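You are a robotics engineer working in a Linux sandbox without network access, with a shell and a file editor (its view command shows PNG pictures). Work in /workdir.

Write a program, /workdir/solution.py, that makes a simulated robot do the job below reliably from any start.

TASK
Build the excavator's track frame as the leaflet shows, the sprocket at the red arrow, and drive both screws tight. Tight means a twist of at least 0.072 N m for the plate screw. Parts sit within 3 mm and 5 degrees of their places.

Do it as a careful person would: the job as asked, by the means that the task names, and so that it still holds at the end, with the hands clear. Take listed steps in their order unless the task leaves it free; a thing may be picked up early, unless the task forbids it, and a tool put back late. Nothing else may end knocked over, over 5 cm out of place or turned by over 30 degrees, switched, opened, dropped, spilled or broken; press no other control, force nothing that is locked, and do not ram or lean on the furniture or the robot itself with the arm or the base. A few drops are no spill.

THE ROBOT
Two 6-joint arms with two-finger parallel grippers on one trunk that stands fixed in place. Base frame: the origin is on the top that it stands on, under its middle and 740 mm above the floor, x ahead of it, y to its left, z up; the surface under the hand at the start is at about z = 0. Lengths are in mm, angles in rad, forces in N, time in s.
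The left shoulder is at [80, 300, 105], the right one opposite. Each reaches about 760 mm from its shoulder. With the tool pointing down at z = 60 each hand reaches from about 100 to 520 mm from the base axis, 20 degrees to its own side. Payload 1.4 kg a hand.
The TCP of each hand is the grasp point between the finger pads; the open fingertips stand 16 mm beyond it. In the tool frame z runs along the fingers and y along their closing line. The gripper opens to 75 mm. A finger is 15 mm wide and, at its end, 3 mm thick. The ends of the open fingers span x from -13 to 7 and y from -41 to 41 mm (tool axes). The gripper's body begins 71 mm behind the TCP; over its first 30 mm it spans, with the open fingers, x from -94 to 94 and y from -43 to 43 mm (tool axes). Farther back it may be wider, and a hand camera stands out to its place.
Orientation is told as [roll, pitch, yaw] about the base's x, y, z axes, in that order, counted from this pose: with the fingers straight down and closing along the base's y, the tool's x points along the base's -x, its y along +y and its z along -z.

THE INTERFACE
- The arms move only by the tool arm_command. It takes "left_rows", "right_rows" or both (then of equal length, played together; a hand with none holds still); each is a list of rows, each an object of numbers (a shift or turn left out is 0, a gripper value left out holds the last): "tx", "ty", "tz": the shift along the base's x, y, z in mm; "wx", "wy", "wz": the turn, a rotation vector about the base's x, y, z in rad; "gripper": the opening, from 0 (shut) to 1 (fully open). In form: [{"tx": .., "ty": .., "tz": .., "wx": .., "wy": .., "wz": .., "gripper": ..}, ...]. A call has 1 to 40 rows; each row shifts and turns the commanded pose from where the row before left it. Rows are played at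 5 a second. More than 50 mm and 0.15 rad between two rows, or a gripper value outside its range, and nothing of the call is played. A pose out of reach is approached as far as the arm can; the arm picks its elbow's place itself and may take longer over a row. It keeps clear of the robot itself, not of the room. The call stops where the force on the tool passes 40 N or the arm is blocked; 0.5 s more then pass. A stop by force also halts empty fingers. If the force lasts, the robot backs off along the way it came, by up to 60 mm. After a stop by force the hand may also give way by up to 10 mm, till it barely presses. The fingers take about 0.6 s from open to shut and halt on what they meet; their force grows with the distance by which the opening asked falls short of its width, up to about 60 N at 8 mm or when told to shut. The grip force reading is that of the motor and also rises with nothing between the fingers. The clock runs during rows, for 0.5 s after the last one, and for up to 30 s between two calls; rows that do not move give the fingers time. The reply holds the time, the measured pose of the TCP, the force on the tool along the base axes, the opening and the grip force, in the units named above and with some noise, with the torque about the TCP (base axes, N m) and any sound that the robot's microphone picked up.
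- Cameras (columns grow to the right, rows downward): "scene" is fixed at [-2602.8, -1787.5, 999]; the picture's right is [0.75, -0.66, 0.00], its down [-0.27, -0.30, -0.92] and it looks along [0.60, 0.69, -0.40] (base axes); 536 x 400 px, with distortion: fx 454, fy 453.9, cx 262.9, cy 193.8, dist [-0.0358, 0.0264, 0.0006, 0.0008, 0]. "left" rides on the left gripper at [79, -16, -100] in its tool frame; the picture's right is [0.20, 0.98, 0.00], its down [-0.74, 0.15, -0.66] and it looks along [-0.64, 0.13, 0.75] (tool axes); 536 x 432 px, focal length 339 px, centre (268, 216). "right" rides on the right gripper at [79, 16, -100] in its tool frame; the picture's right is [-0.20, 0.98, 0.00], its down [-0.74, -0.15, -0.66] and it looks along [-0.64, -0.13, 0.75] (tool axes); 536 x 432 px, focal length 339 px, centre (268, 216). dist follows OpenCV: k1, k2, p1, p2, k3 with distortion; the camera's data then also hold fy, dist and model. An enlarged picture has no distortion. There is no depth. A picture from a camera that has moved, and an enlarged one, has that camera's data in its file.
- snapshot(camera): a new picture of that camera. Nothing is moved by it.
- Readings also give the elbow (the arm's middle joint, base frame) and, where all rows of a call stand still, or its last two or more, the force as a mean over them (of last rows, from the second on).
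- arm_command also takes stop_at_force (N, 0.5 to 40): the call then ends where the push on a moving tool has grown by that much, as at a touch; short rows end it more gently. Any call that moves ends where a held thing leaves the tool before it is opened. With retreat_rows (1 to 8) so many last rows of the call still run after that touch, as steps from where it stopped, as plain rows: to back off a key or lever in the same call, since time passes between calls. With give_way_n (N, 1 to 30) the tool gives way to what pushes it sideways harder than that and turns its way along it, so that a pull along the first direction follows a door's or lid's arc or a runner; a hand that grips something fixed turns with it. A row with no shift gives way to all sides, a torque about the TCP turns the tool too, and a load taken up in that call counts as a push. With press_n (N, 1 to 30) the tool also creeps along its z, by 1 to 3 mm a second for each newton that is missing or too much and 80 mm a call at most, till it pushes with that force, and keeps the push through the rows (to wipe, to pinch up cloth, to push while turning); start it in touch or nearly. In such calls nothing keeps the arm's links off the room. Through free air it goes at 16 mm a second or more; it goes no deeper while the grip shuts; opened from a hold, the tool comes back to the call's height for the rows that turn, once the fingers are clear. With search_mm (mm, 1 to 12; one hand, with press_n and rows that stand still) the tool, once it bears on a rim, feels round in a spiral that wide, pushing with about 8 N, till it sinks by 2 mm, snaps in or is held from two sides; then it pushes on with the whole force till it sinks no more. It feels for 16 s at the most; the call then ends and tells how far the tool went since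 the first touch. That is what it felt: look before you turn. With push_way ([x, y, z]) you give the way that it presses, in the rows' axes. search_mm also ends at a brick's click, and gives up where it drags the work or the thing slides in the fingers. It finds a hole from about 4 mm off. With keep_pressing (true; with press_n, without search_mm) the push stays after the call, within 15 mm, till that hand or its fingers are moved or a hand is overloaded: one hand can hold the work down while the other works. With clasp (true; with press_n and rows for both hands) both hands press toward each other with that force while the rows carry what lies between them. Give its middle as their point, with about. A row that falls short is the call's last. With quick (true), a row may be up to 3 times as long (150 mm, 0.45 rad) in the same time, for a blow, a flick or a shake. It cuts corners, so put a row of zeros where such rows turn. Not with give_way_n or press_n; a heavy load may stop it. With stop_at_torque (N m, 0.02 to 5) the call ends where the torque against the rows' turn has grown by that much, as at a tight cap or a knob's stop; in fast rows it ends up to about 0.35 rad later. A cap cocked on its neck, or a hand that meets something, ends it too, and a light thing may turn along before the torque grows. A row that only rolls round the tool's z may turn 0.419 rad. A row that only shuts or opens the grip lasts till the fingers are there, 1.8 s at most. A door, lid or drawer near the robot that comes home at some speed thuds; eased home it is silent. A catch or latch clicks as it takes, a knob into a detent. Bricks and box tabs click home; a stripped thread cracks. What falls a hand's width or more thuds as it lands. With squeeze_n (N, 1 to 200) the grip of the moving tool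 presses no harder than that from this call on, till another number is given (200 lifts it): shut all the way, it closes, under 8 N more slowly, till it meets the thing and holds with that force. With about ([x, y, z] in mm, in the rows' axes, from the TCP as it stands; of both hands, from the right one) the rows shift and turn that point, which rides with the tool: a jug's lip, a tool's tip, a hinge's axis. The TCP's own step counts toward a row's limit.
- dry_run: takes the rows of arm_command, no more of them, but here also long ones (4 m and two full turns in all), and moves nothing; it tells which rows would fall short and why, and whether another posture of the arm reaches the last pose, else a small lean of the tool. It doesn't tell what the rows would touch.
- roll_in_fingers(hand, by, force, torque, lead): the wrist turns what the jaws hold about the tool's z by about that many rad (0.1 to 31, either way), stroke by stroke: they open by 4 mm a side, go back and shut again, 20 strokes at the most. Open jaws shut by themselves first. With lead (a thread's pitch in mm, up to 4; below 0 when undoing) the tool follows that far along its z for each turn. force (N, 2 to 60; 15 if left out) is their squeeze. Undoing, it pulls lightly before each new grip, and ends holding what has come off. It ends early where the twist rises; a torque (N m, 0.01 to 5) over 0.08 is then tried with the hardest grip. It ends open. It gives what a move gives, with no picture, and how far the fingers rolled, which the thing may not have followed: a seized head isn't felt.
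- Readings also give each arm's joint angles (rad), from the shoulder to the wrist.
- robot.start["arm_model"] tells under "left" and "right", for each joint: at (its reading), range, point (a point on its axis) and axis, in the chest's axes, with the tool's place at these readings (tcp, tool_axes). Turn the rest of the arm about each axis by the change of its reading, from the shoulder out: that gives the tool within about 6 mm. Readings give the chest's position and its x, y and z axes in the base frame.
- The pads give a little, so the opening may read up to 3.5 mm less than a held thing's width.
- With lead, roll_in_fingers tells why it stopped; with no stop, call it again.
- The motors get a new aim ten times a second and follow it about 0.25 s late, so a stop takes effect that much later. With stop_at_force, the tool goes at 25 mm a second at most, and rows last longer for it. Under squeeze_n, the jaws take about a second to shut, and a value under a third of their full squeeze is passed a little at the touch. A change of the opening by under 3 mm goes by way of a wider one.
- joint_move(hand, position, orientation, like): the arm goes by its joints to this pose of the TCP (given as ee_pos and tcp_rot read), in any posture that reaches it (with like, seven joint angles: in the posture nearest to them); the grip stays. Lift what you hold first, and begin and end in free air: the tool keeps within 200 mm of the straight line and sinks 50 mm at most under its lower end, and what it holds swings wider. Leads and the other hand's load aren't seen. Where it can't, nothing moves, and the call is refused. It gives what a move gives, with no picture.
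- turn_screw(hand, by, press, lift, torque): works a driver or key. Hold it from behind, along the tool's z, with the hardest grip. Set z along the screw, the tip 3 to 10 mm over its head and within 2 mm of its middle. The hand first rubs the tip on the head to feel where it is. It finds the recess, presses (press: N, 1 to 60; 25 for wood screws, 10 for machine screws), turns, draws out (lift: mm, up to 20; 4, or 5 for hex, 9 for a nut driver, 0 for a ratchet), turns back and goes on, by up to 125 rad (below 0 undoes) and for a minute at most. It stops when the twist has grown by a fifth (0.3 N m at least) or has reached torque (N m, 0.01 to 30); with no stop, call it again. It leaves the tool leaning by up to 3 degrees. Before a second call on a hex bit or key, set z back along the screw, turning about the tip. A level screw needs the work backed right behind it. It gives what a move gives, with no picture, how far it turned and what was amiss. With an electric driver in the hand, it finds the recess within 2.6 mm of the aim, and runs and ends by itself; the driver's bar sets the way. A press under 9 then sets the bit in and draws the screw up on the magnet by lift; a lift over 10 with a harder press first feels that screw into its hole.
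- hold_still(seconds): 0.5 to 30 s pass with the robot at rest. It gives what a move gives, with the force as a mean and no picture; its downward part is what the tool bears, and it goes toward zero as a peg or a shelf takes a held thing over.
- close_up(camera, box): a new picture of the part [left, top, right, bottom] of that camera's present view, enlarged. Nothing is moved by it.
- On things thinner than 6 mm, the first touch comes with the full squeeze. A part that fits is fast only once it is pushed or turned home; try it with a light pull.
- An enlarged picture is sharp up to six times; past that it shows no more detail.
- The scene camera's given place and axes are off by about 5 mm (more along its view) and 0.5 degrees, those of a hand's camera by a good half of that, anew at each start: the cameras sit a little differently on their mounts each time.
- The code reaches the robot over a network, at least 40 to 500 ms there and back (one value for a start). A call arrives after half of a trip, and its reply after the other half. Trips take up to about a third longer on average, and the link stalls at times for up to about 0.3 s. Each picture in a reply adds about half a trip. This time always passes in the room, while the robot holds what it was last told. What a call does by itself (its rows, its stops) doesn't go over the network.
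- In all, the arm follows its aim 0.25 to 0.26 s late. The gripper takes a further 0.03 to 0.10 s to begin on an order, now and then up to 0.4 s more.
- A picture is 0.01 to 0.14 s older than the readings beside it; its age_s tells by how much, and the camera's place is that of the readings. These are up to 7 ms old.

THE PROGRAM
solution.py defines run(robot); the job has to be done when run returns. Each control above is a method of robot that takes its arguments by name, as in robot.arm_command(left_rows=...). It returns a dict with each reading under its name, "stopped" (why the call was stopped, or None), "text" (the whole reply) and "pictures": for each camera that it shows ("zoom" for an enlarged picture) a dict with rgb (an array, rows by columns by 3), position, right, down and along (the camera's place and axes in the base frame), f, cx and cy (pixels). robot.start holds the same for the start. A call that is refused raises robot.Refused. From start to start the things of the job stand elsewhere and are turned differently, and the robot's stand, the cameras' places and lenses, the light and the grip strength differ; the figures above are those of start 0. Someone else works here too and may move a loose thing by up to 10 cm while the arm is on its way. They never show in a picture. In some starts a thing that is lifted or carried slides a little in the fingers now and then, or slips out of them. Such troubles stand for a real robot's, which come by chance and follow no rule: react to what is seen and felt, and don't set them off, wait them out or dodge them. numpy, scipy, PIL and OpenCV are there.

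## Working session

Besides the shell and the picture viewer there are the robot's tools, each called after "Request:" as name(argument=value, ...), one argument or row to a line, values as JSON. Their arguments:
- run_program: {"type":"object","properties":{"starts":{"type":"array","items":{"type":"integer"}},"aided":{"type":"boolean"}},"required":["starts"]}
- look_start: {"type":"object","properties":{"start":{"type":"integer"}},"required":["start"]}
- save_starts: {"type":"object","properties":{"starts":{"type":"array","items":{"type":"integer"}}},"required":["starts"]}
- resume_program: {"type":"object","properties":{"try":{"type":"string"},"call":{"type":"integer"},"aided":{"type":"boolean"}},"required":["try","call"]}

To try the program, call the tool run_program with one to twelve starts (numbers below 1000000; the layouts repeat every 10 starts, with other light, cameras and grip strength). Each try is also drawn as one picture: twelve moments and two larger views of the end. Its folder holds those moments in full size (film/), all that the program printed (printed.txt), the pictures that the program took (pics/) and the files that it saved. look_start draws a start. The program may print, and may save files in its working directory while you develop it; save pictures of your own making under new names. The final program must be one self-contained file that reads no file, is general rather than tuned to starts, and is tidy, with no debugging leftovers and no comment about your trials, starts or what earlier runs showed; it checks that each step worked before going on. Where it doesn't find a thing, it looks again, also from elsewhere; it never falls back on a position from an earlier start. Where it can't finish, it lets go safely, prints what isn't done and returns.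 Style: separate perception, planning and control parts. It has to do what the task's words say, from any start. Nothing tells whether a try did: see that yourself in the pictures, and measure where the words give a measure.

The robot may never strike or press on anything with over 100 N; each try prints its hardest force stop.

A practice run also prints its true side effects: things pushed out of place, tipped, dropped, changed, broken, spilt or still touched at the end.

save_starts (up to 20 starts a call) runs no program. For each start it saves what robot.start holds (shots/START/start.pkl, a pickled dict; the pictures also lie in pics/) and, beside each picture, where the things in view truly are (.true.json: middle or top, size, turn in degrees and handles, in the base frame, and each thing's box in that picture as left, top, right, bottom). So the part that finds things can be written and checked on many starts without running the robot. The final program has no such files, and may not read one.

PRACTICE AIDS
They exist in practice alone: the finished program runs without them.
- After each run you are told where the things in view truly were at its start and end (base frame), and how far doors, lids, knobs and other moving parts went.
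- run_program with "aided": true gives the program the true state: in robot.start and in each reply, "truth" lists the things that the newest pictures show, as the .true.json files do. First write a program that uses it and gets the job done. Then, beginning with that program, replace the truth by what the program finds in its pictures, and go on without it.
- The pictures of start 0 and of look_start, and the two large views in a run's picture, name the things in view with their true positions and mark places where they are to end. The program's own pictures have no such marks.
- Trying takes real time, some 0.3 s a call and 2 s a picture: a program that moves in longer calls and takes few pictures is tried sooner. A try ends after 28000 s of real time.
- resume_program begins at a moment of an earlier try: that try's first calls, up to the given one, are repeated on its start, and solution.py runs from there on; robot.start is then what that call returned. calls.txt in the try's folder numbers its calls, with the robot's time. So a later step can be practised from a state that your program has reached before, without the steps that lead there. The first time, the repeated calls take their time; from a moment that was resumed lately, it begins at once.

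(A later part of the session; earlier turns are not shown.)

Request:
run_program(
  starts=[13,14,15,16,17,18,19],
  aided=true,
)

```text
start 13: the program ran to its end; ended at 947 s after 1048 calls; force stops 0; side effects: none; picture: runs/032_start13/film.png
truly, at the start (base frame, mm): track frame middle [165.0, -121.0, 18.0], turned 178.0 degrees; axle bush middle [425.0, 212.0, 12.0], turned 149.0 degrees; idler wheel middle [245.0, -333.0, 10.0], turned -88.0 degrees; track roller middle [453.0, 110.0, 12.0], turned -39.0 degrees; side plate middle [443.0, -76.0, 16.0], turned -84.0 degrees; plate screw middle [482.0, -324.0, 20.0], turned -88.0 degrees; screw block middle [482.0, -304.0, 10.0], turned -88.0 degrees; electric cross screwdriver middle [506.0, -421.0, 159.0], turned -73.0 degrees; tool block middle [520.0, -461.0, 35.0], turned -73.0 degrees; cross screwdriver middle [532.0, -500.0, 101.0], turned -73.0 degrees; plate rest middle [443.0, -76.0, 7.0], turned -84.0 degrees; box of track bolts middle [700.0, 383.0, 29.0], turned -89.0 degrees; box of shims middle [708.0, 247.0, 25.0], turned -88.0 degrees; track frame leaflet middle [664.0, -97.0, 133.0], turned -86.0 degrees
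truly, at the end (base frame, mm): track frame middle [165.0, -121.0, 18.0], turned 178.0 degrees; axle bush middle [43.0, -114.0, 17.0], turned -19.0 degrees; drive sprocket middle [286.0, -125.0, 18.0], turned 112.0 degrees; idler wheel middle [43.0, -115.0, 18.0], turned -87.0 degrees; track roller middle [97.0, -97.0, 17.0], turned 120.0 degrees; track roller middle [143.0, -100.0, 17.0], turned -47.0 degrees; track roller middle [189.0, -102.0, 17.0], turned -153.0 degrees; track roller middle [235.0, -103.0, 17.0], turned 5.0 degrees; carrier roller middle [94.0, -140.0, 17.0], turned 74.0 degrees; carrier roller middle [234.0, -146.0, 17.0], turned -10.0 degrees; side plate middle [443.0, -76.0, 16.0], turned -84.0 degrees; electric cross screwdriver middle [506.0, -421.0, 159.0], turned -73.0 degrees; way bar (green end pushed in: it drives in; red: o middle [502.0, -423.0, 108.0], slid to 5.0 (shut -5.0, open 5.0); cross screwdriver middle [532.0, -500.0, 101.0], turned -73.0 degrees; electric cross screwdriver shaft middle [507.0, -421.0, 55.0], turned to -0.0 degrees (shut 0.0, open 360.0); tool block middle [520.0, -461.0, 35.0], turned -73.0 degrees
truly, parts that move: way bar (green end pushed in: it drives in; red: o slides from -5 (shut) to 5 (open) mm: 5 at the start, 5 to 5 on the way, 5 at the end; electric cross screwdriver shaft turns from 0 (shut) to 360 (open) degrees: -0 at the start, -0 to -0 on the way, -0 at the end
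f [-0.1 -0.2  0.4] lean 0.1 share 0.84 n 134
== 10 fitting part 10 (carrier roller) call 928 sim 827.3 real 1119
    direct_route right [346. 117.  12.] lies False pick q [0.96 0.88 0.94 1.04 1.58 0.02] gap 74 tilt 0.30 put q [ 1.27 -0.47  2.54  0.9   1.35 -0.83] gap 9 at [  96. -144.   30.]
[157]    fit_lying carrier roller [346.8 116.6   1.1] lean 0.1 yaw 0.0 share 0.88 n 146
[158]    fit_lying carrier roller [347.6 116.    0.9] lean 0.2 yaw 0.0 share 0.95 n 160
    lower left 0.1 miss [ 0.4  0.1 -0.1] F -1.8
    grip opening 14.7
[159]    fit_held carrier roller moved [ 2.5 -0.2  2.6] lean 0.3 share 0.97 n 112
[160]    fit_lying track frame [ 164.8 -121.5   -0.1] lean 0.2 yaw 177.5 share 0.98 n 166
[161]    fit_held carrier roller moved [-0.  -0.   0.1] lean 0.1 share 0.97 n 112
[162]    fit_lying track frame [ 164.6 -121.1    0. ] lean 0.2 yaw 177.6 share 0.96 n 139
    lower left -0.3 miss [-0.2 -0.6  0.3] F 2.0
    lower left 0.2 miss [-0.8 -0.5 -0.2] F -0.1
[163]    fit_on_pin carrier roller off [ 0.7 -0.5  0.5] lean 0.3 share 0.91 n 153
== 11 laying the side plate on call 983 sim 872.5 real 1181
    plan_plate_hold [ 0.  0. 14.] 0
Setback in laying the side plate on: the right arm doesn't reach there
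[164]    find_again [ 165.5 -122.3    0. ] lean 0.0 yaw 177.4
[165]    find_again [442.9 -76.9  13.9] lean 0.4 yaw -84.1
    plan_plate_hold [ 0.  0. 14.] 0
Setback in laying the side plate on: the right arm doesn't reach there
[166]    find_again [ 164.3 -121.3    0. ] lean 0.0 yaw 177.6
[167]    find_again [442.8 -76.4  13.6] lean 0.1 yaw -83.6
    plan_plate_hold [ 0.  0. 14.] 0
Setback in laying the side plate on: the right arm doesn't reach there
[168]    find_again [ 165.  -121.4    0. ] lean 0.0 yaw 177.5
[169]    find_again [442.5 -76.2  14.1] lean 0.4 yaw -84.0
    plan_plate_hold [ 0.  0. 14.] 0
Setback in laying the side plate on: the right arm doesn't reach there
[170]    find_again [ 165.2 -121.5    0. ] lean 0.0 yaw 177.5
[171]    find_again [442.2 -76.3  13.8] lean 0.2 yaw -83.9
    plan_plate_hold [ 0.  0. 14.] 0
Setback in laying the side plate on: the right arm doesn't reach there
[172]    find_again [ 164.7 -121.5    0. ] lean 0.0 yaw 177.5
[173]    find_again [442.9 -77.1  14.1] lean 0.4 yaw -84.1
    plan_plate_hold [ 0.  0. 14.] 0
Setback in laying the side plate on: the right arm doesn't reach there
UNDONE ['laying the side plate on', 'setting screw 1', 'setting screw 2', 'driving screw 1', 'driving screw 2'] sim 946.6 real 1263

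start 14: the program ran to its end; ended at 929 s after 884 calls; force stops 0; side effects: none; picture: runs/032_start14/film.png
truly, at the start (base frame, mm): track frame middle [286.0, -125.0, 18.0], turned -86.0 degrees; idler wheel middle [160.0, -406.0, 10.0], turned -133.0 degrees; track roller middle [502.0, 137.0, 12.0], turned 169.0 degrees; track roller middle [373.0, -136.0, 12.0], turned 15.0 degrees; track roller middle [273.0, -329.0, 12.0], turned -69.0 degrees; side plate middle [445.0, -31.0, 16.0], turned -89.0 degrees; plate screw middle [502.0, -187.0, 8.0], turned -64.0 degrees; plate screw middle [370.0, -253.0, 8.0], turned 21.0 degrees; screw block middle [430.0, -295.0, 10.0], turned -90.0 degrees; way bar (green end pushed in: it drives in; red: o middle [422.0, -425.0, 108.0], slid to 5.0 (shut -5.0, open 5.0); electric cross screwdriver middle [427.0, -427.0, 159.0], turned -109.0 degrees; electric cross screwdriver shaft middle [427.0, -427.0, 55.0], turned to -0.0 degrees (shut 0.0, open 360.0); tool block middle [414.0, -467.0, 35.0], turned -109.0 degrees; cross screwdriver middle [401.0, -506.0, 101.0], turned -109.0 degrees; box of track bolts middle [700.0, 383.0, 29.0], turned -89.0 degrees; box of shims middle [708.0, 247.0, 25.0], turned -88.0 degrees
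truly, at the end (base frame, mm): track frame middle [286.0, -125.0, 18.0], turned -86.0 degrees; idler wheel middle [292.0, -246.0, 18.0], turned 167.0 degrees; track roller middle [266.0, -149.0, 17.0], turned 112.0 degrees; track roller middle [269.0, -195.0, 17.0], turned 122.0 degrees; carrier roller middle [311.0, -193.0, 17.0], turned -156.0 degrees; side plate middle [445.0, -31.0, 16.0], turned -89.0 degrees; plate screw middle [502.0, -187.0, 8.0], turned -64.0 degrees; plate screw middle [370.0, -253.0, 8.0], turned 21.0 degrees; cross screwdriver middle [401.0, -506.0, 101.0], turned -109.0 degrees; electric cross screwdriver middle [427.0, -427.0, 159.0], turned -109.0 degrees; way bar (green end pushed in: it drives in; red: o middle [422.0, -425.0, 108.0], slid to 5.0 (shut -5.0, open 5.0); electric cross screwdriver shaft middle [427.0, -427.0, 55.0], turned to -0.0 degrees (shut 0.0, open 360.0); tool block middle [414.0, -467.0, 35.0], turned -109.0 degrees; screw block middle [430.0, -295.0, 10.0], turned -90.0 degrees
truly, parts that move: way bar (green end pushed in: it drives in; red: o slides from -5 (shut) to 5 (open) mm: 5 at the start, 5 to 5 on the way, 5 at the end; electric cross screwdriver shaft turns from 0 (shut) to 360 (open) degrees: -0 at the start, -0 to -0 on the way, -0 at the end
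.  -0.3  0.7] lean 0.1 share 0.80 n 130
== 10 fitting part 10 (carrier roller) call 778 sim 807.4 real 1044
    direct_route right [ 331. -294.   12.] lies False pick q [ 0.09  0.26  1.95  0.98  1.58 -0.4 ] gap 16 tilt 0.00 put q [0.39 0.27 1.9  1.01 1.58 0.05] gap 13 at [ 312. -193.   31.]
[132]    fit_lying carrier roller [ 332.4 -295.1    0.3] lean 0.1 yaw 0.0 share 0.87 n 141
[133]    fit_lying carrier roller [ 332.4 -294.     0.4] lean 0.1 yaw 0.0 share 0.96 n 155
    lower left -0.9 miss [-0.3 -0.1  0.9] F 0.6
    grip opening 15.1
[134]    fit_held carrier roller moved [ 0.3 -0.1 -0. ] lean 0.3 share 0.99 n 101
[135]    fit_lying track frame [ 286.9 -125.     0.1] lean 0.1 yaw -86.1 share 0.97 n 204
[136]    fit_held carrier roller moved [ 0.  0. -0.] lean 0.2 share 0.93 n 95
[137]    fit_lying track frame [ 286.9 -124.8   -0. ] lean 0.2 yaw -86.0 share 0.98 n 181
    lower left -0.6 miss [-0.3 -0.3  0.6] F 1.3
    lower left 0.2 miss [ 0.2 -0.1 -0.2] F 0.1
[138]    fit_on_pin carrier roller off [-0.8 -0.   0.4] lean 0.0 share 0.91 n 147
== 11 laying the side plate on call 830 sim 856.0 real 1103
    plan_plate_hold [ 2. -0. 15.] 9
Setback in laying the side plate on: the right arm doesn't reach there
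[139]    find_again [ 286.9 -125.3    0. ] lean 0.0 yaw -86.2
[140]    find_again [446.2 -32.4  13.7] lean 0.2 yaw -89.0
    plan_plate_hold [ 2. -0. 15.] 9
Setback in laying the side plate on: the right arm doesn't reach there
[141]    find_again [ 286.2 -123.6    0. ] lean 0.0 yaw -85.9
[142]    find_again [445.8 -32.   13.4] lean 0.3 yaw -89.0
    plan_plate_hold [ 2. -0. 15.] 9
Setback in laying the side plate on: the right arm doesn't reach there
[143]    find_again [ 286.  -123.5    0. ] lean 0.0 yaw -85.9
[144]    find_again [445.8 -32.   13.8] lean 0.3 yaw -88.9
    plan_plate_hold [ 2. -0. 15.] 9
Setback in laying the side plate on: the right arm doesn't reach there
[145]    find_again [ 286.3 -123.5    0. ] lean 0.0 yaw -85.9
[146]    find_again [445.8 -32.2  13.6] lean 0.3 yaw -89.0
    plan_plate_hold [ 2. -0. 15.] 9
Setback in laying the side plate on: the right arm doesn't reach there
[147]    find_again [ 286.5 -123.9    0. ] lean 0.0 yaw -85.9
[148]    find_again [445.9 -32.1  13.7] lean 0.3 yaw -89.0
    plan_plate_hold [ 2. -0. 15.] 9
Setback in laying the side plate on: the right arm doesn't reach there
UNDONE ['laying the side plate on', 'setting screw 1', 'setting screw 2', 'driving screw 1', 'driving screw 2'] sim 929.1 real 1180

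start 15: the program ran to its end; ended at 973 s after 1136 calls; force stops 0; side effects: none; picture: runs/032_start15/film.png
truly, at the start (base frame, mm): track frame middle [35.0, -124.0, 18.0], turned 175.0 degrees; side plate middle [265.0, -63.0, 16.0], turned -93.0 degrees; plate screw middle [348.0, -279.0, 8.0], turned 124.0 degrees; plate screw middle [355.0, -380.0, 8.0], turned 179.0 degrees; track frame leaflet middle [499.0, -153.0, 133.0], turned -96.0 degrees; screw block middle [280.0, -295.0, 10.0], turned -90.0 degrees; box of shims middle [558.0, 247.0, 25.0], turned -88.0 degrees; box of track bolts middle [550.0, 383.0, 29.0], turned -89.0 degrees; electric cross screwdriver middle [207.0, -445.0, 159.0], turned -65.0 degrees; tool block middle [225.0, -482.0, 35.0], turned -65.0 degrees; cross screwdriver middle [243.0, -520.0, 101.0], turned -65.0 degrees
truly, at the end (base frame, mm): track frame middle [35.0, -124.0, 18.0], turned 175.0 degrees; axle bush middle [157.0, -133.0, 17.0], turned -48.0 degrees; idler wheel middle [158.0, -281.0, 10.0], turned 49.0 degrees; track roller middle [316.0, 129.0, 12.0], turned 151.0 degrees; track roller middle [100.0, -455.0, 12.0], turned 114.0 degrees; track roller middle [111.0, -393.0, 12.0], turned -113.0 degrees; carrier roller middle [179.0, -49.0, 12.0], turned -147.0 degrees; carrier roller middle [197.0, -101.0, 12.0], turned -174.0 degrees; side plate middle [265.0, -63.0, 16.0], turned -93.0 degrees; plate screw middle [348.0, -279.0, 8.0], turned 124.0 degrees; plate screw middle [355.0, -380.0, 8.0], turned 179.0 degrees; electric cross screwdriver middle [207.0, -445.0, 159.0], turned -65.0 degrees; cross screwdriver middle [243.0, -520.0, 101.0], turned -65.0 degrees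; way bar (green end pushed in: it drives in; red: o middle [202.0, -447.0, 108.0], slid to 5.0 (shut -5.0, open 5.0); electric cross screwdriver shaft middle [207.0, -444.0, 55.0], turned to -0.0 degrees (shut 0.0, open 360.0); tool block middle [225.0, -482.0, 35.0], turned -65.0 degrees
truly, parts that move: way bar (green end pushed in: it drives in; red: o slides from -5 (shut) to 5 (open) mm: 5 at the start, 5 to 5 on the way, 5 at the end; electric cross screwdriver shaft turns from 0 (shut) to 360 (open) degrees: -0 at the start, -0 to -0 on the way, -0 at the end
d as far as the arm can: row 1 (row 1: the arm would meet the robot's body; short by 35.0 mm and 0.0 rad)"]
  ! left 906.0 None ["left hand out of reach, approached as far as the arm can: row 1 (row 1: the arm would meet the robot's body; short by 33.0 mm and 0.0 rad)"]
[245]    fit_lying axle bush [-63.9  55.8   0.4] lean 0.3 yaw -0.0 share 0.80 n 124
  ! left 907.1 None ["left hand out of reach, approached as far as the arm can: row 1 (row 1: the arm would meet the robot's body; short by 4.0 mm and 0.0 rad)"]
  ! left 907.9 None ["left hand out of reach, approached as far as the arm can: row 1 (row 1: the arm would meet the robot's body; short by 5.0 mm and 0.0 rad)"]
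    lower left 62.2 miss [ -0.9  -2.2 -63.7] F -1.2
Setback in fitting part 2 (axle bush): something is in the way at the axle bush
    would_pass no [[2.16, -0.3, 1.5, 1.48, 1.57, 0.52], [1.2, -0.3, 1.5, 1.48, 1.57, -0.52], [1.2, 0.38, 1.27, 1.47, 1.02, -0.52]]
[246]    find_again [  34.4 -122.6    0. ] lean 0.0 yaw 174.9
[247]    find_again [265.3 -61.8  13.9] lean 0.5 yaw -93.4
[248][249]    identify none at [-217.   61.   10.]
[250]    identify none at [ 218. -397.   10.]
[251]    identify none at [ 281. -297.   10.]
[252]    identify none at [ 383. -333.   10.]
[253]    identify axle bush [-63.2  56.5  -0.3] lean 0.1 yaw -0.0
[254]    identify none at [ 281. -251.   10.]
[255]    identify none at [413. -32.  10.]
[256]    identify none at [-204.  102.   10.]
[257]    identify none at [46. 40. 10.]
    direct_route none
    relay_route left [-63.  57.  11.] lies False pick q [ 2.16 -0.27  2.52  0.39  1.9   0.53] gap 1 tilt 0.60 put q [ 1.05 -0.18  2.48  0.24  1.53 -0.05] gap 26 at [200.  44.  22.]
    would_pass no [[-0.82, -0.3, 1.5, 1.48, 1.57, 0.0], [2.16, -0.3, 1.5, 1.48, 1.57, 0.53], [2.16, -0.36, 2.3, 0.69, 1.9, 0.53]]
  ! left 963.7 None ["left hand out of reach, approached as far as the arm can: row 35 (row 35: the arm would meet the robot's body; short by 23.0 mm and 0.035 rad)"]
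Setback in fitting part 2 (axle bush): the left arm fell short of its goal
UNDONE ['fitting part 2 (axle bush)', 'fitting part 3 (drive sprocket)', 'fitting part 4 (idler wheel)', 'fitting part 5 (track roller)', 'fitting part 6 (track roller)', 'fitting part 7 (track roller)', 'fitting part 8 (track roller)', 'fitting part 9 (carrier roller)', 'fitting part 10 (carrier roller)', 'laying the side plate on', 'setting screw 1', 'setting screw 2', 'driving screw 1', 'driving screw 2'] sim 972.5 real 1209

start 16: the program ran to its end; ended at 1200 s after 1228 calls; force stops 0; side effects: none; picture: runs/032_start16/film.png
truly, at the start (base frame, mm): track frame middle [218.0, -154.0, 18.0], turned 162.0 degrees; axle bush middle [442.0, 271.0, 12.0], turned 84.0 degrees; idler wheel middle [404.0, -470.0, 10.0], turned -37.0 degrees; side plate middle [409.0, -37.0, 16.0], turned -93.0 degrees; plate screw middle [430.0, -268.0, 20.0], turned -98.0 degrees; screw block middle [428.0, -288.0, 10.0], turned -98.0 degrees; way bar (green end pushed in: it drives in; red: o middle [549.0, -359.0, 108.0], slid to 5.0 (shut -5.0, open 5.0); electric cross screwdriver middle [553.0, -360.0, 159.0], turned -108.0 degrees; electric cross screwdriver shaft middle [554.0, -360.0, 55.0], turned to -0.0 degrees (shut 0.0, open 360.0); cross screwdriver middle [529.0, -440.0, 101.0], turned -108.0 degrees; tool block middle [541.0, -400.0, 35.0], turned -108.0 degrees; box of shims middle [708.0, 297.0, 25.0], turned -88.0 degrees; box of track bolts middle [700.0, 433.0, 29.0], turned -89.0 degrees; track frame leaflet middle [662.0, -30.0, 133.0], turned -88.0 degrees
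truly, at the end (base frame, mm): track frame middle [217.0, -155.0, 18.0], turned 162.0 degrees; axle bush middle [102.0, -115.0, 17.0], turned 19.0 degrees; drive sprocket middle [334.0, -191.0, 18.0], turned -50.0 degrees; idler wheel middle [102.0, -115.0, 18.0], turned 49.0 degrees; track roller middle [201.0, -128.0, 17.0], turned -9.0 degrees; track roller middle [158.0, -114.0, 17.0], turned 49.0 degrees; track roller middle [289.0, -156.0, 17.0], turned 107.0 degrees; track roller middle [245.0, -142.0, 17.0], turned 22.0 degrees; carrier roller middle [144.0, -153.0, 17.0], turned 26.0 degrees; side plate middle [217.0, -155.0, 31.0], turned 162.0 degrees; plate screw middle [180.0, -153.0, 33.0], turned -61.0 degrees; cross screwdriver middle [529.0, -440.0, 101.0], turned -108.0 degrees; electric cross screwdriver middle [553.0, -360.0, 159.0], turned -108.0 degrees; screw block middle [428.0, -288.0, 10.0], turned -98.0 degrees; tool block middle [541.0, -400.0, 35.0], turned -108.0 degrees
truly, parts that move: way bar (green end pushed in: it drives in; red: o slides from -5 (shut) to 5 (open) mm: 5 at the start, 5 to 5 on the way, 5 at the end; electric cross screwdriver shaft turns from 0 (shut) to 360 (open) degrees: -0 at the start, -0 to -0 on the way, -0 at the end
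[-0.1  0.4  4.5] lean 2.6 share 0.75 n 81
== 13 setting screw 2 call 1057 sim 1043.3 real 1330
    direct_route right [ 430. -268.   20.] lies False pick q [0.07 0.57 1.44 1.1  1.55 0.01] gap 7 tilt 0.00 put q [ 0.9  -0.13  2.23  1.    1.54  0.04] gap 5 at [ 179. -154.   53.]
[203]    fit_lying plate screw [ 430.  -267.8   12.1] lean 0.1 yaw 0.0 share 0.67 n 89
[204]    fit_lying plate screw [ 430.  -268.3   11. ] lean 0.1 yaw 0.0 share 0.63 n 84
    lower left -0.0 miss [0.7 0.1 0. ] F 1.9
    grip opening 7.8
[205]    fit_held plate screw moved [ 0.9 -0.1 -1.3] lean 0.5 share 0.70 n 52
[206]    fit_lying side plate [ 216.5 -154.4   29.6] lean 1.8 yaw 162.0 share 0.88 n 287
[207]    fit_held plate screw moved [ 0.1  0.  -0.1] lean 0.1 share 0.73 n 55
[208]    fit_lying side plate [ 216.6 -154.5   28.8] lean 1.8 yaw 162.0 share 0.84 n 268
[209]    fit_held plate screw moved [ 0.1  0.  -0.2] lean 0.3 share 0.67 n 50
[210]    fit_lying side plate [ 217.1 -155.6   29.3] lean 1.8 yaw 161.7 share 0.87 n 264
    lower left -0.3 miss [-0.2 -1.   0.3] F 7.6
[211]    fit_held plate screw moved [ 2.4  0.  -1.6] lean 4.7 share 0.82 n 45
[212][213]    fit_lying side plate [ 216.3 -155.1   29.9] lean 1.5 yaw 161.9 share 0.83 n 257
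    fit_on_pin plate screw off [-0.2 -0.   5.2] lean 2.3 share 0.84 n 90
== 14 driving screw 1 call 1116 sim 1090.3 real 1416
    plan_stroke 3.30
[214]    fit_lying side plate [ 217.1 -154.3   29.5] lean 1.8 yaw 161.9 share 0.86 n 176
[215][216]    fit_lying side plate [ 216.9 -154.2   29.5] lean 1.8 yaw 162.0 share 0.82 n 180
    fit_on_pin plate screw off [0.3 0.2 4.4] lean 2.6 share 0.74 n 80
    twirl stop False twist 0.08 opening 7.8
[217][218]    fit_lying side plate [ 216.3 -154.5   29.7] lean 1.9 yaw 162.1 share 0.82 n 179
    fit_on_pin plate screw off [0.3 0.2 3.8] lean 3.0 share 0.83 n 89
    twirl stop False twist 0.06 opening 8.1
== 15 driving screw 2 call 1169 sim 1140.1 real 1494
    plan_stroke 3.30
[219]    fit_lying side plate [ 216.9 -154.    29.1] lean 1.9 yaw 161.7 share 0.91 n 118
[220][221]    fit_lying side plate [ 216.9 -154.6   29.2] lean 1.8 yaw 161.9 share 0.89 n 134
    fit_on_pin plate screw off [0.2 0.3 4.3] lean 2.7 share 0.72 n 78
    twirl stop False twist 0.06 opening 7.8
[222][223]    fit_lying side plate [ 216.5 -154.5   29.5] lean 1.8 yaw 162.0 share 0.85 n 127
    fit_on_pin plate screw off [0.3 0.2 4.1] lean 2.6 share 0.71 n 76
    twirl stop False twist 0.03 opening 7.8
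UNDONE [] sim 1200.4 real 1581

start 17: the program ran to its end; ended at 1504 s after 1260 calls; force stops 0; side effects: none; picture: runs/032_start17/film.png
truly, at the start (base frame, mm): track frame middle [287.0, -234.0, 18.0], turned -104.0 degrees; idler wheel middle [140.0, -491.0, 10.0], turned -134.0 degrees; carrier roller middle [374.0, -203.0, 12.0], turned 67.0 degrees; side plate middle [427.0, -185.0, 16.0], turned -90.0 degrees; plate screw middle [482.0, -304.0, 8.0], turned 100.0 degrees; plate screw middle [502.0, -330.0, 8.0], turned -45.0 degrees; screw block middle [430.0, -395.0, 10.0], turned -90.0 degrees; plate rest middle [427.0, -185.0, 7.0], turned -90.0 degrees; track frame leaflet middle [668.0, -263.0, 133.0], turned -92.0 degrees; electric cross screwdriver middle [498.0, -555.0, 159.0], turned -112.0 degrees; box of track bolts middle [700.0, 283.0, 29.0], turned -89.0 degrees; tool block middle [483.0, -595.0, 35.0], turned -112.0 degrees; cross screwdriver middle [467.0, -633.0, 101.0], turned -112.0 degrees; box of shims middle [708.0, 147.0, 25.0], turned -88.0 degrees
truly, at the end (base frame, mm): track frame middle [287.0, -234.0, 18.0], turned -105.0 degrees; idler wheel middle [254.0, -351.0, 18.0], turned -157.0 degrees; side plate middle [287.0, -235.0, 31.0], turned -105.0 degrees; plate screw middle [288.0, -272.0, 33.0], turned 54.0 degrees; electric cross screwdriver middle [498.0, -555.0, 159.0], turned -112.0 degrees; way bar (green end pushed in: it drives in; red: o middle [493.0, -554.0, 108.0], slid to 5.0 (shut -5.0, open 5.0); cross screwdriver middle [467.0, -633.0, 101.0], turned -112.0 degrees; screw block middle [430.0, -395.0, 10.0], turned -90.0 degrees; electric cross screwdriver shaft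 middle [498.0, -555.0, 55.0], turned to -0.0 degrees (shut 0.0, open 360.0); tool block middle [483.0, -595.0, 35.0], turned -112.0 degrees; plate rest middle [427.0, -185.0, 7.0], turned -90.0 degrees
truly, parts that move: way bar (green end pushed in: it drives in; red: o slides from -5 (shut) to 5 (open) mm: 5 at the start, 5 to 5 on the way, 5 at the end; electric cross screwdriver shaft turns from 0 (shut) to 360 (open) degrees: -0 at the start, -0 to -0 on the way, -0 at the end
re 0.73 n 79
== 13 setting screw 2 call 1085 sim 1288.4 real 1554
    direct_route right [ 502. -330.    7.] lies False pick q [-0.19  0.67  1.32  1.14  1.52  1.72] gap 31 tilt 0.00 put q [ 0.1   0.05  2.07  1.02  1.51 -0.02] gap 6 at [ 287. -271.   54.]
[173]    fit_lying plate screw [ 501.4 -329.5   -1.9] lean 0.1 yaw -0.0 share 0.91 n 120
[174]    fit_lying plate screw [ 501.1 -329.7   -1.5] lean 0.1 yaw -0.0 share 0.77 n 103
    lower left -1.3 miss [ 0.3 -0.1  1.3] F 0.5
    grip opening 7.8
[175]    fit_held plate screw moved [ 2.4  0.  -4.8] lean 5.1 share 0.87 n 72
[176]    fit_lying side plate [ 286.8 -233.4   29.3] lean 1.7 yaw -104.4 share 0.90 n 234
[177]    fit_held plate screw moved [ 0.2 -0.1 -0.3] lean 0.6 share 0.80 n 66
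[178]    fit_lying side plate [ 286.6 -234.3   29.1] lean 1.6 yaw -104.6 share 0.92 n 222
[179]    fit_held plate screw moved [ 0.5  0.2 -1.6] lean 1.2 share 0.85 n 69
[180]    fit_lying side plate [ 287.3 -234.5   29.4] lean 1.7 yaw -104.7 share 0.93 n 223
    lower left 1.8 miss [ 1.   0.1 -2.3] F 8.6
[181]    fit_held plate screw moved [ 0.7  0.1 -1.2] lean 0.1 share 0.93 n 54
[182][183]    fit_lying side plate [ 287.  -235.    29.7] lean 1.7 yaw -104.5 share 0.91 n 230
    fit_on_pin plate screw off [0.2 0.3 4.1] lean 1.6 share 0.76 n 81
== 14 driving screw 1 call 1146 sim 1360.2 real 1666
    plan_stroke 3.30
[184]    fit_lying side plate [ 286.5 -233.8   29.4] lean 1.8 yaw -104.4 share 0.94 n 117
[185][186]    fit_lying side plate [ 286.7 -233.7   29.4] lean 1.7 yaw -104.5 share 0.93 n 133
    fit_on_pin plate screw off [-0.   0.   4.4] lean 2.8 share 0.81 n 88
    twirl stop False twist 0.03 opening 7.8
[187][188]    fit_lying side plate [ 286.8 -233.8   29.7] lean 1.7 yaw -104.4 share 0.91 n 128
    fit_on_pin plate screw off [-0.   0.   3.9] lean 2.7 share 0.80 n 86
    twirl stop False twist 0.05 opening 7.8
== 15 driving screw 2 call 1204 sim 1432.4 real 1795
    plan_stroke 3.30
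[189]    fit_lying side plate [ 287.4 -233.8   29.3] lean 1.7 yaw -104.6 share 0.95 n 123
[190][191]    fit_lying side plate [ 287.3 -233.7   29.4] lean 1.6 yaw -104.6 share 0.93 n 120
    fit_on_pin plate screw off [-0.1  0.1  4.1] lean 2.7 share 0.78 n 83
    twirl stop False twist 0.05 opening 7.8
[192][193]    fit_lying side plate [ 286.8 -233.4   29.5] lean 1.5 yaw -104.5 share 0.90 n 117
    fit_on_pin plate screw off [0.2 0.  3.8] lean 1.3 share 0.49 n 53
    twirl stop False twist 0.04 opening 7.8
UNDONE [] sim 1503.6 real 1905

start 18: the program ran to its end; ended at 1212 s after 1096 calls; force stops 0; side effects: none; picture: runs/032_start18/film.png
truly, at the start (base frame, mm): track frame middle [327.0, -184.0, 18.0], turned 134.0 degrees; idler wheel middle [224.0, -236.0, 10.0], turned -29.0 degrees; track roller middle [577.0, -385.0, 12.0], turned -164.0 degrees; track roller middle [522.0, -367.0, 12.0], turned 62.0 degrees; side plate middle [338.0, -10.0, 16.0], turned -45.0 degrees; plate screw middle [395.0, -164.0, 8.0], turned 152.0 degrees; plate screw middle [472.0, -248.0, 8.0], turned 40.0 degrees; box of shims middle [326.0, 393.0, 25.0], turned -43.0 degrees; screw block middle [513.0, -187.0, 10.0], turned -45.0 degrees; box of track bolts middle [225.0, 483.0, 29.0], turned -44.0 degrees; way bar (green end pushed in: it drives in; red: o middle [649.0, -253.0, 108.0], slid to 5.0 (shut -5.0, open 5.0); electric cross screwdriver middle [652.0, -250.0, 159.0], turned -46.0 degrees; electric cross screwdriver shaft middle [653.0, -249.0, 55.0], turned to -0.0 degrees (shut 0.0, open 360.0); tool block middle [682.0, -279.0, 35.0], turned -46.0 degrees; cross screwdriver middle [711.0, -309.0, 101.0], turned -46.0 degrees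; track frame leaflet middle [510.0, 48.0, 133.0], turned -51.0 degrees
truly, at the end (base frame, mm): track frame middle [326.0, -184.0, 18.0], turned 134.0 degrees; drive sprocket middle [411.0, -271.0, 18.0], turned 112.0 degrees; carrier roller middle [262.0, -148.0, 17.0], turned 123.0 degrees; side plate middle [326.0, -185.0, 31.0], turned 134.0 degrees; plate screw middle [294.0, -165.0, 33.0], turned 131.0 degrees; box of track bolts middle [225.0, 483.0, 29.0], turned -44.0 degrees; box of shims middle [326.0, 393.0, 25.0], turned -43.0 degrees
truly, parts that move: way bar (green end pushed in: it drives in; red: o slides from -5 (shut) to 5 (open) mm: 5 at the start, 5 to 5 on the way, 5 at the end; electric cross screwdriver shaft turns from 0 (shut) to 360 (open) degrees: -0 at the start, -0 to -0 on the way, -0 at the end
ening 7.9
[149]    fit_held plate screw moved [ 1.3 -0.3 -1.1] lean 0.6 share 0.74 n 65
[150]    fit_lying side plate [ 326.3 -184.5   29. ] lean 1.7 yaw 133.4 share 0.92 n 320
[151]    fit_held plate screw moved [ 0.4  0.1 -0.6] lean 0.3 share 0.78 n 69
[152]    fit_lying side plate [ 327.  -185.7   28.7] lean 1.0 yaw 133.2 share 0.92 n 294
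[153]    fit_held plate screw moved [ 0.   0.  -0.1] lean 0.5 share 0.77 n 68
[154]    fit_lying side plate [ 326.7 -186.    29.2] lean 0.8 yaw 133.2 share 0.91 n 287
[155]    fit_held plate screw moved [ 0.1  0.  -0.2] lean 0.1 share 0.78 n 69
[156]    fit_lying side plate [ 326.7 -185.6   29.3] lean 1.5 yaw 133.2 share 0.91 n 278
[157]    fit_held plate screw moved [ 2.1  0.2 -1.5] lean 4.3 share 0.81 n 71
[158]    fit_lying side plate [ 326.3 -185.2   29.5] lean 1.7 yaw 133.4 share 0.92 n 278
[159]    fit_held plate screw moved [ 0.7  0.5 -1.8] lean 1.6 share 0.84 n 74
[160]    fit_lying side plate [ 326.5 -185.    29.3] lean 1.7 yaw 133.4 share 0.92 n 296
    lower left -0.0 miss [-0.9  0.4  0. ] F 3.5
[161]    fit_held plate screw moved [ 1.3  0.1 -1.8] lean 0.5 share 0.89 n 54
[162][163]    fit_lying side plate [ 326.6 -185.    29.4] lean 1.6 yaw 133.4 share 0.88 n 288
    fit_on_pin plate screw off [-0.   0.4  4.3] lean 2.4 share 0.80 n 86
== 14 driving screw 1 call 1027 sim 1094.8 real 1464
    plan_stroke 3.30
[164]    fit_lying side plate [ 327.1 -185.5   29.3] lean 1.7 yaw 133.4 share 0.91 n 161
[165][166]    fit_lying side plate [ 327.1 -184.9   29.6] lean 1.6 yaw 133.5 share 0.87 n 170
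    fit_on_pin plate screw off [-0.   0.2  4.4] lean 3.0 share 0.82 n 89
    twirl stop False twist 0.04 opening 7.9
[167][168]    fit_lying side plate [ 327.4 -186.1   29.6] lean 1.6 yaw 133.2 share 0.88 n 174
    fit_on_pin plate screw off [0.1 0.2 4. ] lean 2.9 share 0.81 n 87
    twirl stop False twist 0.06 opening 7.9
== 15 driving screw 2 call 1061 sim 1151.2 real 1554
    plan_stroke 3.30
[169]    fit_lying side plate [ 327.2 -185.7   29.1] lean 1.5 yaw 133.1 share 0.91 n 106
[170][171]    fit_lying side plate [ 326.7 -184.7   29.4] lean 1.6 yaw 133.4 share 0.87 n 123
    fit_on_pin plate screw off [0.1 0.3 4.3] lean 2.9 share 0.75 n 80
    twirl stop False twist 0.03 opening 7.9
[172][173]    fit_lying side plate [ 326.9 -185.9   29.4] lean 1.6 yaw 133.3 share 0.88 n 122
    fit_on_pin plate screw off [-0.   0.2  3.9] lean 2.7 share 0.79 n 85
    twirl stop False twist 0.05 opening 7.9
UNDONE [] sim 1212.1 real 1638

start 19: the program ran to its end; ended at 689 s after 820 calls; force stops 0; side effects: none; picture: runs/032_start19/film.png
truly, at the start (base frame, mm): track frame middle [272.0, -118.0, 18.0], turned 125.0 degrees; drive sprocket middle [117.0, 23.0, 10.0], turned 7.0 degrees; idler wheel middle [240.0, -368.0, 10.0], turned 5.0 degrees; track roller middle [381.0, -311.0, 12.0], turned 87.0 degrees; track roller middle [313.0, -408.0, 12.0], turned -117.0 degrees; carrier roller middle [526.0, -351.0, 12.0], turned -80.0 degrees; side plate middle [371.0, 8.0, 16.0], turned -47.0 degrees; plate screw middle [539.0, -103.0, 8.0], turned 75.0 degrees; box of shims middle [326.0, 393.0, 25.0], turned -43.0 degrees; screw block middle [513.0, -187.0, 10.0], turned -45.0 degrees; way bar (green end pushed in: it drives in; red: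 o middle [645.0, -298.0, 108.0], slid to 5.0 (shut -5.0, open 5.0); electric cross screwdriver middle [646.0, -293.0, 159.0], turned -15.0 degrees; box of track bolts middle [225.0, 483.0, 29.0], turned -44.0 degrees; electric cross screwdriver shaft middle [646.0, -293.0, 55.0], turned to -0.0 degrees (shut 0.0, open 360.0); tool block middle [687.0, -303.0, 35.0], turned -15.0 degrees; track frame leaflet middle [524.0, 92.0, 133.0], turned -43.0 degrees
truly, at the end (base frame, mm): track frame middle [272.0, -118.0, 18.0], turned 125.0 degrees; drive sprocket middle [343.0, -217.0, 18.0], turned -41.0 degrees; idler wheel middle [203.0, -17.0, 18.0], turned 134.0 degrees; side plate middle [371.0, 8.0, 16.0], turned -47.0 degrees; box of track bolts middle [225.0, 483.0, 29.0], turned -44.0 degrees; box of shims middle [326.0, 393.0, 25.0], turned -43.0 degrees
truly, parts that move: way bar (green end pushed in: it drives in; red: o slides from -5 (shut) to 5 (open) mm: 5 at the start, 5 to 5 on the way, 5 at the end; electric cross screwdriver shaft turns from 0 (shut) to 360 (open) degrees: -0 at the start, -0 to -0 on the way, -0 at the end
139]    identify none at [-123. -240.   10.]
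[140]    identify none at [284.  62.  10.]
    direct_route right [ 57. 175.  11.] lies False pick q [ 1.52  0.65  1.34  0.84  1.26 -0.8 ] gap 7 tilt 0.45 put q [1.04 0.19 1.99 0.9  2.04 1.4 ] gap 16 at [243. -47.  29.]
    would_pass no [[1.52, 0.63, 1.12, 1.08, 1.26, -0.81]]
    would_pass no [[1.26, -0.02, 1.38, 1.36, 1.3, 0.55], [1.52, 0.63, 1.12, 1.08, 1.26, -0.81]]
    would_pass no [[1.0, -0.3, 1.5, 1.48, 1.12, 1.9], [1.52, 0.4, 1.21, 1.18, 1.34, -0.81], [1.52, 0.63, 1.12, 1.08, 1.26, -0.81]]
    would_pass no [[1.0, -0.3, 1.5, 1.48, 1.27, 1.9], [1.52, 0.17, 1.31, 1.28, 1.41, -0.81], [1.52, 0.63, 1.12, 1.08, 1.26, -0.81]]
    would_pass no [[1.0, -0.3, 1.5, 1.48, 1.57, 1.9], [1.52, -0.3, 1.5, 1.48, 1.57, -0.81], [1.52, 0.63, 1.12, 1.08, 1.26, -0.81]]
    would_pass no [[1.0, -0.3, 1.5, 1.48, 1.21, 1.9], [1.0, 0.26, 1.27, 1.24, 1.38, -0.81], [1.52, 0.26, 1.27, 1.24, 1.38, -0.81], [1.52, 0.63, 1.12, 1.08, 1.26, -0.81]]
    would_pass no [[1.0, -0.3, 1.5, 1.48, 1.21, 1.9], [1.0, 0.26, 1.27, 1.24, 1.38, 0.0], [1.52, 0.26, 1.27, 1.24, 1.38, -0.81], [1.52, 0.63, 1.12, 1.08, 1.26, -0.81]]
    would_pass no [[1.0, -0.3, 1.5, 1.48, 1.21, 1.9], [1.52, 0.26, 1.27, 1.24, 1.38, 0.0], [1.52, 0.26, 1.27, 1.24, 1.38, -0.81], [1.52, 0.63, 1.12, 1.08, 1.26, -0.81]]
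    would_pass no [[1.0, -0.3, 1.5, 1.48, 1.57, 1.9], [1.0, -0.3, 1.5, 1.48, 1.57, -0.81], [1.52, -0.3, 1.5, 1.48, 1.57, -0.81], [1.52, 0.63, 1.12, 1.08, 1.26, -0.81]]
    would_pass no [[1.0, -0.3, 1.5, 1.48, 1.57, 1.9], [1.52, -0.3, 1.5, 1.48, 1.57, 1.9], [1.52, -0.3, 1.5, 1.48, 1.57, -0.81], [1.52, 0.63, 1.12, 1.08, 1.26, -0.81]]
    would_pass no [[1.0, -0.3, 1.5, 1.48, 1.57, 1.9], [1.0, -0.3, 1.5, 1.48, 1.57, 0.0], [1.52, -0.3, 1.5, 1.48, 1.57, -0.81], [1.52, 0.63, 1.12, 1.08, 1.26, -0.81]]
    would_pass no [[1.0, -0.3, 1.5, 1.48, 1.57, 1.9], [1.52, -0.3, 1.5, 1.48, 1.57, 0.0], [1.52, -0.3, 1.5, 1.48, 1.57, -0.81], [1.52, 0.63, 1.12, 1.08, 1.26, -0.81]]
    would_pass no [[1.0, -0.36, 2.19, 1.31, 1.57, 1.9], [1.0, -0.36, 2.19, 1.31, 1.57, 1.9], [1.0, -0.3, 1.5, 1.48, 1.57, 1.9], [1.52, -0.3, 1.5, 1.48, 1.57, -0.81], [1.52, 0.63, 1.12, 1.08, 1.26, -0.81]]
Setback in fitting part 8 (track roller): the right arm has no free way
UNDONE ['fitting part 8 (track roller)', 'fitting part 9 (carrier roller)', 'fitting part 10 (carrier roller)', 'laying the side plate on', 'setting screw 1', 'setting screw 2', 'driving screw 1', 'driving screw 2'] sim 689.2 real 955
```

```bash
cd /workdir; head -40 /tmp/ps.log; pkill -f "sleep 240"; pkill -f ps.log; for r in 13 14 15 16 17 18 19; do echo "#### $r"; grep -n "Setback\|UNDONE\|prepare\|relay_route" runs/032_start$r/printed.txt | cut -c1-210 | head -24; done
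```

```text
21:20:21
  PID   RSS %CPU     ELAPSED COMMAND
    1 13532  0.2    04:34:48 /process_api --firecracker-init --addr 0.0.0.0:2024 --max-ws-buffer-size 32768 --
  443  4984  0.0    04:34:44 bash /dev/fd/3
 5309  3960  0.0       00:00 ps -eo pid,rss,pcpu,etime,args --sort=-rss
 5311  3380  0.0       00:00 cut -c1-110
 5310  3216  0.0       00:00 head -8
 5305  2612  0.0       00:00 bash /dev/fd/3
21:24:21
  PID   RSS %CPU     ELAPSED COMMAND
21:28:21
  PID   RSS %CPU     ELAPSED COMMAND
21:32:21
  PID   RSS %CPU     ELAPSED COMMAND
21:36:21
  PID   RSS %CPU     ELAPSED COMMAND
#### 13
2:  prepare right
49:    relay_route none
50:  prepare left
156:Setback in fitting part 9 (carrier roller): the carrier roller isn't where it was seen
200:Setback in laying the side plate on: the right arm doesn't reach there
204:Setback in laying the side plate on: the right arm doesn't reach there
208:Setback in laying the side plate on: the right arm doesn't reach there
212:Setback in laying the side plate on: the right arm doesn't reach there
216:Setback in laying the side plate on: the right arm doesn't reach there
220:Setback in laying the side plate on: the right arm doesn't reach there
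221:UNDONE ['laying the side plate on', 'setting screw 1', 'setting screw 2', 'driving screw 1', 'driving screw 2'] sim 946.6 real 1263
#### 14
2:  prepare right
128:    relay_route none
129:  prepare left
173:Setback in laying the side plate on: the right arm doesn't reach there
177:Setback in laying the side plate on: the right arm doesn't reach there
181:Setback in laying the side plate on: the right arm doesn't reach there
185:Setback in laying the side plate on: the right arm doesn't reach there
189:Setback in laying the side plate on: the right arm doesn't reach there
193:Setback in laying the side plate on: the right arm doesn't reach there
194:UNDONE ['laying the side plate on', 'setting screw 1', 'setting screw 2', 'driving screw 1', 'driving screw 2'] sim 929.1 real 1180
#### 15
2:  prepare right
57:  prepare left
93:    relay_route left [-64.  57.  11.] lies False pick q [ 2.17 -0.27  2.52  0.39  1.9   0.53] gap 1 tilt 0.60 put q [ 1.05 -0.18  2.48  0.24  1.53 -0.05] gap 25 at [200.  44.  22.]
118:Setback in fitting part 2 (axle bush): something is in the way at the axle bush
135:    relay_route left [-63.  56.  11.] lies False pick q [ 2.16 -0.27  2.52  0.39  1.9   0.53] gap 1 tilt 0.60 put q [ 1.05 -0.18  2.48  0.24  1.53 -0.05] gap 26 at [200.  44.  22.]
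138:Setback in fitting part 2 (axle bush): the left arm fell short of its goal
142:    relay_route none
197:Setback in fitting part 2 (axle bush): no axle bush is to be seen
211:    relay_route left [-64.  56.  11.] lies False pick q [ 2.16 -0.27  2.52  0.39  1.9   0.53] gap 1 tilt 0.60 put q [ 1.05 -0.18  2.48  0.24  1.53 -0.05] gap 26 at [200.  44.  22.]
242:Setback in fitting part 2 (axle bush): something is in the way at the axle bush
256:    relay_route left [-63.  57.  11.] lies False pick q [ 2.16 -0.27  2.52  0.39  1.9   0.53] gap 1 tilt 0.60 put q [ 1.05 -0.18  2.48  0.24  1.53 -0.05] gap 26 at [200.  44.  22.]
281:Setback in fitting part 2 (axle bush): something is in the way at the axle bush
295:    relay_route left [-63.  57.  11.] lies False pick q [ 2.16 -0.27  2.52  0.39  1.9   0.53] gap 1 tilt 0.60 put q [ 1.05 -0.18  2.48  0.24  1.53 -0.05] gap 26 at [200.  44.  22.]
298:Setback in fitting part 2 (axle bush): the left arm fell short of its goal
299:UNDONE ['fitting part 2 (axle bush)', 'fitting part 3 (drive sprocket)', 'fitting part 4 (idler wheel)', 'fitting part 5 (track roller)', 'fitting part 6 (track roller)', 'fitting part 7 (track roller)', 'f
#### 16
2:  prepare right
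83:    relay_route none
84:  prepare left
270:UNDONE [] sim 1200.4 real 1581
#### 17
2:  prepare right
91:Setback in fitting part 3 (drive sprocket): the drive sprocket doesn't go over its pin
262:UNDONE [] sim 1503.6 real 1905
#### 18
2:  prepare right
238:UNDONE [] sim 1212.1 real 1638
#### 19
2:  prepare right
150:Setback in fitting part 8 (track roller): something is in the way at the track roller
172:Setback in fitting part 8 (track roller): the right arm has no free way
192:Setback in fitting part 8 (track roller): something is in the way at the track roller
215:Setback in fitting part 8 (track roller): the right arm has no free way
232:Setback in fitting part 8 (track roller): something is in the way at the track roller
254:Setback in fitting part 8 (track roller): the right arm has no free way
255:UNDONE ['fitting part 8 (track roller)', 'fitting part 9 (carrier roller)', 'fitting part 10 (carrier roller)', 'laying the side plate on', 'setting screw 1', 'setting screw 2', 'driving screw 1', 'driving 
```

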